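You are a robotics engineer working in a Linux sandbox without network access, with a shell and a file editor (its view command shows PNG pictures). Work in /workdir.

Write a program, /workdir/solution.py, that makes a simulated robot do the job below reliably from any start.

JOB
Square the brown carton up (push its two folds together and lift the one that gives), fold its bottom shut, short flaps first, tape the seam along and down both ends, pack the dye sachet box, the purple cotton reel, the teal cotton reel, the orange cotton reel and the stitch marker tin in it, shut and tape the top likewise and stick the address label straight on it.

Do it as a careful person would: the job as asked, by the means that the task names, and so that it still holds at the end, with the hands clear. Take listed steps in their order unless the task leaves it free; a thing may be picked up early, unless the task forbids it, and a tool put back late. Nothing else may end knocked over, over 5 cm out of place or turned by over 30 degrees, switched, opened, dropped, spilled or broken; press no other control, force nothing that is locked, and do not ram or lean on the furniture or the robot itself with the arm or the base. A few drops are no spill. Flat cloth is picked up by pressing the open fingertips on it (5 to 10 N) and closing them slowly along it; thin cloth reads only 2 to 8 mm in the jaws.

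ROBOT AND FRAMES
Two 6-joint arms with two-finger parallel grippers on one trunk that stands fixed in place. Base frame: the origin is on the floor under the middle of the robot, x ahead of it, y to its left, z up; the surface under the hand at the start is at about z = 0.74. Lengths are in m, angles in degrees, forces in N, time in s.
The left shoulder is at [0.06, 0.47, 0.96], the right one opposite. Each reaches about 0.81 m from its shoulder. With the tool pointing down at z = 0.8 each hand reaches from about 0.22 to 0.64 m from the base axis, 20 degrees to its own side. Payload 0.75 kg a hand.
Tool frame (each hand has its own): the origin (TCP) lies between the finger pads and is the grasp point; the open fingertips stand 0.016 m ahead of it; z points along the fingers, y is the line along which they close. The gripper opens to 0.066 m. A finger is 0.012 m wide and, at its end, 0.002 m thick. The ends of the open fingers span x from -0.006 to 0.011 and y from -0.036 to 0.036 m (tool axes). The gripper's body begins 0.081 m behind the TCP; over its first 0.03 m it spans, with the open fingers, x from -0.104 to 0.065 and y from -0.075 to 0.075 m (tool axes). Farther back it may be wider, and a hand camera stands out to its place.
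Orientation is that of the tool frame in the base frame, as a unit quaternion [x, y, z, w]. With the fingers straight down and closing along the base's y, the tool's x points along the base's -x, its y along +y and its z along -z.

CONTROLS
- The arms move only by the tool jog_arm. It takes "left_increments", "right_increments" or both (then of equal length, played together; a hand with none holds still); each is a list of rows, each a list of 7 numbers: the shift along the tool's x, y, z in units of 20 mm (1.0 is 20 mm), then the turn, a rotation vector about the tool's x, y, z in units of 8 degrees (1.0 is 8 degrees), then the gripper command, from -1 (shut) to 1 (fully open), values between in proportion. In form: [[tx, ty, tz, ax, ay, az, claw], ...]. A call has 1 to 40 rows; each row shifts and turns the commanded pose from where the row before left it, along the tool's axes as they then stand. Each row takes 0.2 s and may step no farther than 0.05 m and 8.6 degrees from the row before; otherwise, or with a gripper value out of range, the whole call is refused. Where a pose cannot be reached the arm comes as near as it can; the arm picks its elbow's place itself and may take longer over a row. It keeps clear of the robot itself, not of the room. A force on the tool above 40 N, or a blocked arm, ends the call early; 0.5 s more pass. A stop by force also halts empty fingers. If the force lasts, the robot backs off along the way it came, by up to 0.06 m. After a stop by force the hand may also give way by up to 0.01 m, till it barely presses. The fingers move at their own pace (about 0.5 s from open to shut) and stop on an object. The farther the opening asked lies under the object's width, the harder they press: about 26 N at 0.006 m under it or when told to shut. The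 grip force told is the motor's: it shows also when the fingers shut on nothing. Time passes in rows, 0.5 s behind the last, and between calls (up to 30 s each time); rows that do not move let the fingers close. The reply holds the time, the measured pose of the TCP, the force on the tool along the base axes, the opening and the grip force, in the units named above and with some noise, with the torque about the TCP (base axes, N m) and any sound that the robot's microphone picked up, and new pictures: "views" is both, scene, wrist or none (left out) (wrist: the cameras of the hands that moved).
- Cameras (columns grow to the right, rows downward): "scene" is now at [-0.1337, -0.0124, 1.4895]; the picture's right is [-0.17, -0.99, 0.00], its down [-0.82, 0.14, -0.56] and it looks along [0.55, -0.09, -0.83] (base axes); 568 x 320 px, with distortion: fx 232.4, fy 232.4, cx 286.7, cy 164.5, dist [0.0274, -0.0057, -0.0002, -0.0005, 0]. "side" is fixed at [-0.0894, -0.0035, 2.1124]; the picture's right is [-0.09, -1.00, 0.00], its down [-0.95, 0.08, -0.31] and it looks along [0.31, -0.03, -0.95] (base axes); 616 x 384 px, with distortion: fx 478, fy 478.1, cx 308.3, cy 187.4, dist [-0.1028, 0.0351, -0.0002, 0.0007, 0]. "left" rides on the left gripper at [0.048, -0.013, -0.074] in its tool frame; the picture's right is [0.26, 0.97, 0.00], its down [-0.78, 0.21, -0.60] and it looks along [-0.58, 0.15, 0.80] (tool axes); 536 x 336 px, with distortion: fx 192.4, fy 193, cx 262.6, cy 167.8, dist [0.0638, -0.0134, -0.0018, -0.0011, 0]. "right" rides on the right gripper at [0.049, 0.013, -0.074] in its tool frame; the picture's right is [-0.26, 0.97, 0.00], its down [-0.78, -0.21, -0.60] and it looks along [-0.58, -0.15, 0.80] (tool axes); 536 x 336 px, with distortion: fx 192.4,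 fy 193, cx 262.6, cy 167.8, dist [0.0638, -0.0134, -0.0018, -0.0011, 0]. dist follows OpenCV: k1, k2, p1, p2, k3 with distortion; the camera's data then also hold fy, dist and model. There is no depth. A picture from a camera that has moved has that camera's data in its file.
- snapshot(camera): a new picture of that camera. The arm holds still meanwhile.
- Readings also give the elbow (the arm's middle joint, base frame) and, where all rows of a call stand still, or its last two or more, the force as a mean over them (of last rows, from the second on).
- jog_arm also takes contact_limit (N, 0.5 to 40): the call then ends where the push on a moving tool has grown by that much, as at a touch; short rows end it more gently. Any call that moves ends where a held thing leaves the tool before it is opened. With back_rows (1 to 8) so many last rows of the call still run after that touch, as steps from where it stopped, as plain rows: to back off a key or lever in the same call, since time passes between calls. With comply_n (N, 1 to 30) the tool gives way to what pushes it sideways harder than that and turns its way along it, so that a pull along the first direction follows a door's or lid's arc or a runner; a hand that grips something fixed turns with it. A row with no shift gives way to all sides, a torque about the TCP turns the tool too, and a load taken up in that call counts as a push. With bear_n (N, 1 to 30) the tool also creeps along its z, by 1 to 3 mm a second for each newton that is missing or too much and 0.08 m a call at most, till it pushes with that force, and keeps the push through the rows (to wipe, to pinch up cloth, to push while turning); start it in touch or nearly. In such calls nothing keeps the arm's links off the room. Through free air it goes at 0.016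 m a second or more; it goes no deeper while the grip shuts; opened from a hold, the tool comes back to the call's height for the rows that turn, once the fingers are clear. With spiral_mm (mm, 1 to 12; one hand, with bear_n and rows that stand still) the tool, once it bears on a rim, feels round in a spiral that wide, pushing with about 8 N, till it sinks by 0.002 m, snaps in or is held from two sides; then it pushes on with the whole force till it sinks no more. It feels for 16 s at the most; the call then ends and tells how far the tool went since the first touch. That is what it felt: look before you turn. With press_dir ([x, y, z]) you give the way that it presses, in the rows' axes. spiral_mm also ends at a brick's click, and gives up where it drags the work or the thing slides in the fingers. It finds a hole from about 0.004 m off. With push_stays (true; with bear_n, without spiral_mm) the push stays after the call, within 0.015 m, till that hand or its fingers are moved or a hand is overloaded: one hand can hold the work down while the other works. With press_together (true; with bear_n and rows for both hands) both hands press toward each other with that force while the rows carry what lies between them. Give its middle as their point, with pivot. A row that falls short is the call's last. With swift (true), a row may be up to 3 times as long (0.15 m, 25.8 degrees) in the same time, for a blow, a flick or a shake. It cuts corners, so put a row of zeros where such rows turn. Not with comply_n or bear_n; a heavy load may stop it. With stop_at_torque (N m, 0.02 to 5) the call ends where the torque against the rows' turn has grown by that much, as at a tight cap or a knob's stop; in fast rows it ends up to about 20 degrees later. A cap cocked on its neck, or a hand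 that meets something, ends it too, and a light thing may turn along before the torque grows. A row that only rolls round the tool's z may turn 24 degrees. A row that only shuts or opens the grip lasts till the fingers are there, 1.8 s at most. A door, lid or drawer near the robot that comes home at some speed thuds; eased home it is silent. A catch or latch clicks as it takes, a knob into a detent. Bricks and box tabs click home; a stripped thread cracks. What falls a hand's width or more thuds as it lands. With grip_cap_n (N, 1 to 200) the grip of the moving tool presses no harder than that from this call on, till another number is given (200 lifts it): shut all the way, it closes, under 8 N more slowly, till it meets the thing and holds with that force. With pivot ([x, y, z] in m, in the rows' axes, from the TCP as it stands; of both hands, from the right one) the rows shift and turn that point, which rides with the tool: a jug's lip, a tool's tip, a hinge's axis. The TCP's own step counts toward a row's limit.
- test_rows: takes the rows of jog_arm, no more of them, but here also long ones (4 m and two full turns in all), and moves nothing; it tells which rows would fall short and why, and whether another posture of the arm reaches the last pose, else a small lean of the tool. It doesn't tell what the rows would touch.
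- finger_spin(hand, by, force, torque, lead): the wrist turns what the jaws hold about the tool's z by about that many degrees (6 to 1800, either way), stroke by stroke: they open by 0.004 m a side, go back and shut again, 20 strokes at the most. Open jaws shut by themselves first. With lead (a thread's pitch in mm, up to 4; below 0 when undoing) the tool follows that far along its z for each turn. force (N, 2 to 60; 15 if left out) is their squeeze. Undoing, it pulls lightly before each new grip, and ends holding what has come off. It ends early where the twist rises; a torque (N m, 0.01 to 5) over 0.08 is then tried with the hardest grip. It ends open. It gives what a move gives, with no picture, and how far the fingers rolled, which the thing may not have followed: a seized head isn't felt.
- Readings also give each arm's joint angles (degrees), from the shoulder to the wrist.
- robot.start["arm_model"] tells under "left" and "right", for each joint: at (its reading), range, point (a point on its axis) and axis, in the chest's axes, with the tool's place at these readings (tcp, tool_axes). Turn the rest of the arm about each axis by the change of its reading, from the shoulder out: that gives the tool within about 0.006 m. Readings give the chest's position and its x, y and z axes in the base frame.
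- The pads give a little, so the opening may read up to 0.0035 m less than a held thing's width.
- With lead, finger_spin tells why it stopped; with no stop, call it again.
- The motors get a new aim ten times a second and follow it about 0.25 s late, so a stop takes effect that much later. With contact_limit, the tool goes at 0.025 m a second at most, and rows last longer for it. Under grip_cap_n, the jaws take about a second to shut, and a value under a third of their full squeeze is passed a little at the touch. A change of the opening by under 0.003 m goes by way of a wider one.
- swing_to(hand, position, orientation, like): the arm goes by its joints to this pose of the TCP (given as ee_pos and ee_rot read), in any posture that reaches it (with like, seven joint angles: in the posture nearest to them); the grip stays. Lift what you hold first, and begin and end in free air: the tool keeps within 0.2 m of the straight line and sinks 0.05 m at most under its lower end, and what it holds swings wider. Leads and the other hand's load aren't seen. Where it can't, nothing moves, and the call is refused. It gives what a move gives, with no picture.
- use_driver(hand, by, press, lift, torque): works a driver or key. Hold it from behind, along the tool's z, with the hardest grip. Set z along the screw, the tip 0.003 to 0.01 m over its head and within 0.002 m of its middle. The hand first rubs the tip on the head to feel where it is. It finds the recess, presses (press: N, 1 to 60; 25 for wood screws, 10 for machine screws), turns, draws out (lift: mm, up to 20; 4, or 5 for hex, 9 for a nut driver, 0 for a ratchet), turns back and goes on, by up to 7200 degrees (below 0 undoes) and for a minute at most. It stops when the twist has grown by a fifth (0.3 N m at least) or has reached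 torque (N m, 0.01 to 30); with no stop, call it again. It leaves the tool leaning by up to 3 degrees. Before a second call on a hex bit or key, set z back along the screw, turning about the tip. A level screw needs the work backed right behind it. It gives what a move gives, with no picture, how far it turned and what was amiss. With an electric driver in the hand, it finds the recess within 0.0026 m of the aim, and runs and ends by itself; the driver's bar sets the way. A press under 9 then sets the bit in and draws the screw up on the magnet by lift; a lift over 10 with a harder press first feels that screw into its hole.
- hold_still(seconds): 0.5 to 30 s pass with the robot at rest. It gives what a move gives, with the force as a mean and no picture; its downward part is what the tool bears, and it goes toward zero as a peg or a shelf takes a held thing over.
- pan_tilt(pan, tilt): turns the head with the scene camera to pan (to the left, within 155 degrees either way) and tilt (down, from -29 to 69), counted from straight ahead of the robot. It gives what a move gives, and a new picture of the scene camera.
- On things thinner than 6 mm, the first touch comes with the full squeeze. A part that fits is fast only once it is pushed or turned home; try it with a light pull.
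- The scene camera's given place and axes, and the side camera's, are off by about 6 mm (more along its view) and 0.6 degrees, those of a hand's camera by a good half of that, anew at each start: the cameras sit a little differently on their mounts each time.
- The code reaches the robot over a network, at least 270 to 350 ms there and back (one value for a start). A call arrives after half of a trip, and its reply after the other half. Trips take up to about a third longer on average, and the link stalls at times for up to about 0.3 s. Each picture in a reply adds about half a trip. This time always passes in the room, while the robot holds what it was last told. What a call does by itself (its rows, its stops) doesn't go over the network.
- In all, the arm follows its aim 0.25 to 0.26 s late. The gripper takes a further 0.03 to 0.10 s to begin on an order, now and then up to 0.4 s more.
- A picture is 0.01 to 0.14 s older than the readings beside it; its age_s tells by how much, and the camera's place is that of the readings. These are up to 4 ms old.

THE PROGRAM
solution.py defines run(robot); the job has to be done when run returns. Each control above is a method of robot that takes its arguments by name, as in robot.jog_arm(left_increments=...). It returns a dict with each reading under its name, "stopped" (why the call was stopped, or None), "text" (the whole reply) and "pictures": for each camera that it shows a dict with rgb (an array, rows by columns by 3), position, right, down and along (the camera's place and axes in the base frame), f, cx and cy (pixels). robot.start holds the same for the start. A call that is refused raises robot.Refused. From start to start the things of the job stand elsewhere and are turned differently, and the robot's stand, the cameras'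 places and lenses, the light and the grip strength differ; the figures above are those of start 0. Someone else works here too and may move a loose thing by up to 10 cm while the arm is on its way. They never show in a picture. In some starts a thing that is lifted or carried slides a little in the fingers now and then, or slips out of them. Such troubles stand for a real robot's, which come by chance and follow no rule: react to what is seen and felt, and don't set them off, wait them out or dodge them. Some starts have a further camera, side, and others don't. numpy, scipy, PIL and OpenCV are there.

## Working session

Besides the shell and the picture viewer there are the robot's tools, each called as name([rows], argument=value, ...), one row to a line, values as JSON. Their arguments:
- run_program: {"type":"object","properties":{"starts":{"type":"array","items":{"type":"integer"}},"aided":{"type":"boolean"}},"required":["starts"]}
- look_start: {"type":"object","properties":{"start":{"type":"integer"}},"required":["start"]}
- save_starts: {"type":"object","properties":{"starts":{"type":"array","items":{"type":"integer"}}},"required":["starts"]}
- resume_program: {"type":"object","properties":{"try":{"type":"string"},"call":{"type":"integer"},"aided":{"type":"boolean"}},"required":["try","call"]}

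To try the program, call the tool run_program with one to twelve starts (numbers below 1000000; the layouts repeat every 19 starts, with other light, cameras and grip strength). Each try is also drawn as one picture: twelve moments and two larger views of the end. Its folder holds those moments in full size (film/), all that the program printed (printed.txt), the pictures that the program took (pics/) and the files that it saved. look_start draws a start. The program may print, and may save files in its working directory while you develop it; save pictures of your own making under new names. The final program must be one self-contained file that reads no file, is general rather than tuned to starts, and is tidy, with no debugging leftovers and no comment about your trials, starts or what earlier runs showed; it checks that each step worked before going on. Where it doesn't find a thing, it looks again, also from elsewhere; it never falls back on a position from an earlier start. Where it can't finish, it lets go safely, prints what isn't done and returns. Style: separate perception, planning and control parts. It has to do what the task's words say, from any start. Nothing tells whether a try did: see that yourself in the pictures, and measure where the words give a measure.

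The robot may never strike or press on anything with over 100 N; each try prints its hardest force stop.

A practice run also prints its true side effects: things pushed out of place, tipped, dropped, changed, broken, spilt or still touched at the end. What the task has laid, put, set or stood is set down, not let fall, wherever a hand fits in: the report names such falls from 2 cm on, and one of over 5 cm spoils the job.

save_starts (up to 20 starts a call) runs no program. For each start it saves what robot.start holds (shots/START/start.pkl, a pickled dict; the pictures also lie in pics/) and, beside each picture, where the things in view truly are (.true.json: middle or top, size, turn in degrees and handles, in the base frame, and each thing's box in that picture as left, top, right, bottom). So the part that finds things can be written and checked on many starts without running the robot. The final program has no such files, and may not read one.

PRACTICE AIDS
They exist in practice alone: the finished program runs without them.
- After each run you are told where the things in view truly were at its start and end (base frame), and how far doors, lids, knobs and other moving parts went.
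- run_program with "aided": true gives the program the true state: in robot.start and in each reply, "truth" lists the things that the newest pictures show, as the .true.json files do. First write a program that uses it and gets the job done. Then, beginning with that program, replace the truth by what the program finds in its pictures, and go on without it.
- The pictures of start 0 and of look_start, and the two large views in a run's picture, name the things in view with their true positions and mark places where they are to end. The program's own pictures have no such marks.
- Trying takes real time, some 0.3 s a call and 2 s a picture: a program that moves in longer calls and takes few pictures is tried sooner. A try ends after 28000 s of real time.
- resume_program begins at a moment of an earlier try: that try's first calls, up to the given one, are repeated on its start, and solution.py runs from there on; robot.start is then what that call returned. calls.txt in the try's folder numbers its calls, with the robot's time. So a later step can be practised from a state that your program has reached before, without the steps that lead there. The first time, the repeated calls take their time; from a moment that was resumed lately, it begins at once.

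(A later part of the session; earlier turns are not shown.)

```bash
cd /workdir; ls; wc -l dev/src/*
```

```text
__pycache__
dev
pics
runs
shots
solution.py
start0
tools
view
   371 dev/src/1_geometry.py
   470 dev/src/2_perception.py
   759 dev/src/3_planning.py
   213 dev/src/4_control.py
   507 dev/src/5_job.py
  2320 total
```

```bash
cd /workdir; cat dev/src/0* dev/src/1_geometry.py
```

```text
"""Erect a flat carton, tape its bottom, pack it, tape its top and label it.

Lengths are in metres, angles in degrees and forces in newtons. A pose is a 4 x 4 matrix,
in the base frame unless its name says otherwise. The file has five parts: geometry,
perception, planning, control, and the steps of the job.
"""
import itertools
from contextlib import suppress
from dataclasses import dataclass, field, replace
from functools import cache, cached_property, partial

import cv2
import numpy as np
from scipy.optimize import least_squares
from scipy.spatial.transform import Rotation


class Failure(Exception):
    """Something did not work out; the message says what."""


class Unreachable(Failure):
    """An arm cannot take a pose."""


# ======================================================================================
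# Geometry
# ======================================================================================

X, Y, Z = np.eye(3)


def sin(degrees):
    return np.sin(np.radians(degrees))


def cos(degrees):
    return np.cos(np.radians(degrees))


def wrap(degrees, period=360):
    return (degrees + period / 2) % period - period / 2


def length(vector):
    return np.linalg.norm(vector, axis=-1)


def unit(vector):
    return np.asarray(vector, float) / length(vector)


def shift(x=0.0, y=0.0, z=0.0):
    pose = np.eye(4)
    pose[:3, 3] = x, y, z
    return pose


def spin(vector):
    """The turn by a rotation vector."""
    pose = np.eye(4)
    pose[:3, :3] = cv2.Rodrigues(np.radians(np.asarray(vector, float)))[0]
    return pose


def turn(axis, degrees):
    return spin(unit(axis) * degrees)


def twist(pose):
    """The rotation vector of a pose."""
    return np.degrees(Rotation.from_matrix(pose[:3, :3]).as_rotvec())


def inverse(pose):
    result = np.eye(4)
    result[:3, :3] = pose[:3, :3].T
    result[:3, 3] = -pose[:3, :3].T @ pose[:3, 3]
    return result


def apply(pose, points):
    return np.asarray(points, float) @ pose[:3, :3].T + pose[:3, 3]


def origin(pose):
    return pose[:3, 3]


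def heading(pose):
    """The direction of a pose's x axis, seen from above."""
    return np.degrees(np.arctan2(pose[1, 0], pose[0, 0]))


def placed(x, y, z, yaw=0.0):
    return shift(x, y, z) @ turn(Z, yaw)


def aimed(point, z_axis, x_towards):
    """The pose at a point with the given z axis, its x axis as near to x_towards as may be."""
    z_axis = unit(z_axis)
    x_axis = unit(x_towards - z_axis * (z_axis @ x_towards))
    pose = shift(*point)
    pose[:3, :3] = np.column_stack([x_axis, np.cross(z_axis, x_axis), z_axis])
    return pose


def blend(first, second, share):
    pose = first @ spin(share * twist(inverse(first) @ second))
    pose[:3, 3] = origin(first) + share * (origin(second) - origin(first))
    return pose


def apart(first, second):
    """Distance and angle between two poses."""
    return length(origin(second) - origin(first)), length(twist(inverse(first) @ second))


def grid(*axes):
    return np.array(list(itertools.product(*axes)), float)


# ---- The robot -----------------------------------------------------------------------

SIDES = ("left", "right")
OUTWARD = {"left": 1.0, "right": -1.0}
SHOULDER = {side: np.array([0.06, 0.47 * OUTWARD[side], 0.96]) for side in SIDES}
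UPPER_ARM, FOREARM, WRIST_TO_TCP = np.hypot(0.3, 0.06), 0.3, 0.2
ELBOW_KINK = np.degrees(np.arctan2(0.06, 0.3))
JOINT_RANGE = np.array([[-170, -100, 28, -170, 8, -171], [170, 66, 174, 170, 122, 171]], float)
FLANGE_TO_TOOL = aimed((WRIST_TO_TCP, 0, 0), X, -Z)
FULL_OPENING = 0.066
FINGERTIP = 0.016
FINGER_WIDTH = 0.012
CAMERA_PLACE = {side: np.array([0.0485, -0.013 * OUTWARD[side], -0.074]) for side in SIDES}
CAMERA_AXIS = {side: unit([-0.58, 0.15 * OUTWARD[side], 0.8]) for side in SIDES}


def chain(side, joints):
    """The TCP's pose, the six joint axes and a point on each of them."""
    sense = -OUTWARD[side]
    base = shift(*SHOULDER[side]) @ spin(Z * sense * joints[0])
    elbow = origin(base @ spin(Y * (joints[1] + ELBOW_KINK)) @ shift(z=UPPER_ARM))
    forearm = base @ spin(Y * (joints[1] + joints[2] - 90))
    forearm[:3, 3] = wrist = elbow + FOREARM * forearm[:3, 0]
    rolled = forearm @ spin(X * sense * joints[3])
    bent = rolled @ spin(Y * joints[4])
    axes = [sense * Z, base[:3, 1], base[:3, 1], sense * forearm[:3, 0], rolled[:3, 1], sense * bent[:3, 0]]
    points = [SHOULDER[side], SHOULDER[side], elbow, wrist, wrist, wrist]
    return bent @ spin(X * sense * joints[5]) @ FLANGE_TO_TOOL, np.array(axes), np.array(points)


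def tool_pose(side, joints):
    return chain(side, joints)[0]


def joints_for(side, pose):
    """The joint angles for a TCP pose, elbow up and wrist bent down, regardless of their range."""
    sense = -OUTWARD[side]
    wrist = origin(pose) - WRIST_TO_TCP * pose[:3, 2] - SHOULDER[side]
    span = min(length(wrist), UPPER_ARM + FOREARM - 1e-6)
    at_shoulder = np.arccos(np.clip((UPPER_ARM**2 + span**2 - FOREARM**2) / (2 * UPPER_ARM * span), -1, 1))
    at_elbow = np.arccos((UPPER_ARM**2 + FOREARM**2 - span**2) / (2 * UPPER_ARM * FOREARM))
    bearing = np.degrees(np.arctan2(wrist[1], wrist[0]))
    lift = np.degrees(np.arctan2(length(wrist[:2]), wrist[2]) - at_shoulder) - ELBOW_KINK
    elbow = 180 - np.degrees(at_elbow) + ELBOW_KINK
    rest = (spin(Z * bearing) @ spin(Y * (lift + elbow - 90))).T[:3, :3] @ pose[:3, :3] @ FLANGE_TO_TOOL[:3, :3].T
    roll, bend, last = np.degrees([np.arctan2(rest[1, 0], -rest[2, 0]), np.arccos(np.clip(rest[0, 0], -1, 1)),
                                   np.arctan2(rest[0, 1], rest[0, 2])])
    return np.array([sense * bearing, lift, elbow, sense * roll, bend, sense * last])


def joint_margin(joints):
    """Degrees left to the nearest end of a joint's range; negative beyond it."""
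    return min(np.min(joints - JOINT_RANGE[0]), np.min(JOINT_RANGE[1] - joints))


@cache
def hand_points(opening=FULL_OPENING):
    """Points on the outside of a gripper, in its tool frame."""
    fingers = [grid((0.0025 - wide, 0.0025 + wide), (-opening / 2 - thick, opening / 2 + thick), (z,))
               for z, wide, thick in ((FINGERTIP, 0.006, 0.003), (0.0, 0.01, 0.008), (-0.017, 0.016, 0.016),
                                      (-0.033, 0.022, 0.024), (-0.05, 0.028, 0.029), (-0.062, 0.025, 0.029))]
    body = [grid((-0.018, 0.022), (-0.075, -0.04, 0.04, 0.075), (-0.076, -0.1)), grid((-0.03, 0.03), (-0.035, 0.035), (-0.081, -0.14, -0.2))]
    cameras = [grid((-0.104, -0.065), (-0.022, 0.022), (-0.091, -0.135)), grid((0.055, 0.065), (-0.02, 0.02), (-0.072, -0.09))]
    return np.vstack(fingers + body + cameras)


def arm_points(side, joints, held):
    """Points on the outside of the forearm, and the given points of the tool frame."""
    pose, _, points = chain(side, joints)
    forearm = points[3] + np.linspace(0, 1, 5)[:, None] * (points[2] - points[3])
    return np.vstack([apply(pose, held), *(forearm + 0.035 * way for way in (X, -X, Y, -Y, -Z))])


def fingertips(point, pointing, x_towards):
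    """The TCP pose that has the middle between the fingertips at a point."""
    return aimed(point, pointing, x_towards) @ shift(z=-FINGERTIP)


# ---- The things of the job -----------------------------------------------------------

TABLE = 0.74

CARD = 0.003
HALF_LENGTH, HALF_WIDTH = 0.113, 0.078
WALL, FLAP = 0.101, 0.076
FLAT_SKEW, FLAT_HEIGHT = 2.0, 0.0112

REEL, TIN = (0.049, 0.049, 0.042), (0.049, 0.049, 0.026)
ITEMS = {"dye sachet box": (0.075, 0.04, 0.03), "purple cotton reel": REEL, "teal cotton reel": REEL,
         "orange cotton reel": REEL, "stitch marker tin": TIN}

LABEL_HEIGHT, LABEL_LENGTH, LABEL_WIDTH = 0.815, 0.114, 0.076

# The tape gun's frame: x along the handle towards the roller, z along the roll's axle.
GUN_SIZE = (0.31, 0.125, 0.058)
GUN_HUB, GUN_HANDLE, GUN_ROLLER = np.array([[0.04, 0.007, 0], [-0.093, -0.017, 0], [0.139, -0.048, 0]])
ROLL_RADIUS, ROLLER_RADIUS = 0.055, 0.015


def outside(beyond):
    """The distance from a shape, given how far a point lies beyond each pair of its sides."""
    return length(np.maximum(beyond, 0)) + np.minimum(beyond.max(axis=-1), 0)


@dataclass(frozen=True)
class Box:
    """A block, by the pose of its middle and its half sizes."""
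    pose: np.ndarray
    half: np.ndarray

    def corners(self):
        return apply(self.pose, grid((-1, 1), (-1, 1), (-1, 1)) * self.half)

    def distance(self, points):
        """How far points are from the block; negative inside it."""
        return outside(np.abs(apply(inverse(self.pose), points)) - self.half)

    def hit(self, eye, points):
        """Which of the rays from eye through the points meet the block."""
        local = inverse(self.pose)
        start = apply(local, eye)
        rays = apply(local, points) - start + 1e-12
        near, far = (-self.half - start) / rays, (self.half - start) / rays
        return np.minimum(near, far).max(axis=-1) < np.maximum(near, far).min(axis=-1)


class Drum(Box):
    """The upright cylinder that fills a block."""

    def corners(self):
        return apply(self.pose, [(cos(angle), sin(angle), end) for angle in range(0, 360, 30) for end in (-1, 1)] * self.half)

    def distance(self, points):
        local = apply(inverse(self.pose), points)
        return outside(np.stack([length(local[..., :2]), np.abs(local[..., 2])], axis=-1) - self.half[1:])


def block(pose, size):
    """A block of the given size that stands on a pose."""
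    return Box(pose @ shift(z=size[2] / 2), np.array(size) / 2)


def grown(box, margin):
    return replace(box, half=box.half + margin)


BASE_PLATE = block(shift(0, 0, 0.755), (0.354, 1.4, 0.078))


def hand_bulk(pose):
    return [Box(pose @ shift(z=-0.09), np.array([0.03, 0.075, 0.106])), Box(pose @ shift(-0.02, 0, -0.11), np.array([0.085, 0.025, 0.036]))]


def bulk(name, place):
    """The room that a thing takes at its place on the table."""
    if name == "leaflet":
        return [block(place @ turn(Y, 20) @ shift(0.1), (0.2, 0.42, 0.285))]
    if name == "address label":
        return [block(place @ shift(0.026), (0.118, 0.12, LABEL_HEIGHT - TABLE)),
                block(place @ shift(z=LABEL_HEIGHT - TABLE - 0.01), (LABEL_LENGTH, LABEL_WIDTH, 0.01))]
    box = block(place, ITEMS.get(name, GUN_SIZE))
    return [Drum(box.pose, box.half) if box.half[0] == box.half[1] else box]


def bulks(places, *without):
    return [box for name, place in places.items() if name not in without for box in bulk(name, place)]


def gun_blocks(gun):
    """The tape gun's roll and handle, which have warm colours."""
    roll = [Box(gun @ shift(*GUN_HUB) @ turn(Z, angle), np.array([ROLL_RADIUS, 0.0147, 0.024])) for angle in range(0, 180, 30)]
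    return roll + [Box(gun @ shift(*GUN_HANDLE), np.array([0.062, 0.0115, 0.016]))]


@dataclass(frozen=True)
class Carton:
    """The carton as a tube of four walls with a flap at both ends of each.

    Its frame has x along the long walls and z through the tube. Skew is the angle between
    a long and a short wall. The flaps of the upper (+z) and lower end are listed for the
    walls at -y, +x, +y, -x, by how far they are folded in.
    """
    pose: np.ndarray
    skew: float = 90.0
    upper: tuple = (0.0, 0.0, 0.0, 0.0)
    lower: tuple = (0.0, 0.0, 0.0, 0.0)

    @property
    def rim(self):
        """The frame in the middle of the upper end, level with the outside of its shut flaps."""
        return self.pose @ shift(z=WALL / 2 + CARD / 2)

    @property
    def lying(self):
        return abs(self.pose[2, 2]) < 0.5

    def with_flaps(self, long=None, short=None):
        """The carton with both long or both short flaps of its upper end at another angle."""
        angles = zip(self.upper, (long, short) * 2)
        return replace(self, upper=tuple(old if new is None else new for old, new in angles))

    def folds(self):
        """The four folds between the walls, at mid-height and on the inside, in the carton's frame."""
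        long, short = (HALF_LENGTH - CARD) * X, (HALF_WIDTH - CARD) * (cos(self.skew) * X + sin(self.skew) * Y)
        return np.array([-long - short, long - short, long + short, -long + short])

    def panels(self):
        folds, boxes = self.folds(), []
        for index, (start, end) in enumerate(zip(folds, np.roll(folds, -1, axis=0))):
            span = length(end - start)
            wall = self.pose @ aimed((start + end) / 2, Z, end - start) @ shift(y=-CARD / 2)
            boxes.append(Box(wall, np.array([span, CARD, WALL]) / 2))
            hinge = WALL / 2 - CARD * (index % 2)
            for way, angle in ((1, self.upper[index]), (-1, self.lower[index])):
                flap = wall @ shift(z=way * hinge) @ turn(X, -way * angle) @ shift(z=way * FLAP / 2)
                boxes.append(Box(flap, np.array([span - 2 * CARD, CARD, FLAP]) / 2))
        return boxes

    def corners(self):
        return np.vstack([panel.corners() for panel in self.panels()])

    def bulk(self):
        corners = apply(inverse(self.pose), self.corners())
        low, high = corners.min(axis=0), corners.max(axis=0)
        return Box(self.pose @ shift(*(low + high) / 2), (high - low) / 2)

    def resting(self):
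        """Raised or lowered so that it touches the table."""
        return replace(self, pose=shift(z=TABLE - self.corners()[:, 2].min()) @ self.pose)

    def place(self):
        """For the standing tube, the level frame on the table under its middle."""
        return placed(*origin(self.pose)[:2], TABLE, heading(self.pose))

    def bed(self):
        """For the lying tube, the level frame on the table under the middle of its lowest wall."""
        return placed(*apply(self.pose, self.folds()[:2].mean(axis=0))[:2], TABLE, heading(self.pose))


SHUT = (90.0,) * 4


def lying_carton(bed, skew=FLAT_SKEW):
    across = HALF_WIDTH - CARD
    return Carton(bed @ shift(across * cos(skew), 0, CARD + across * sin(skew)) @ turn(X, 90), skew)


def standing_carton(place, lower=(0.0,) * 4):
    return Carton(place, lower=lower).resting()cat: 'dev/src/0*': No such file or directory
```

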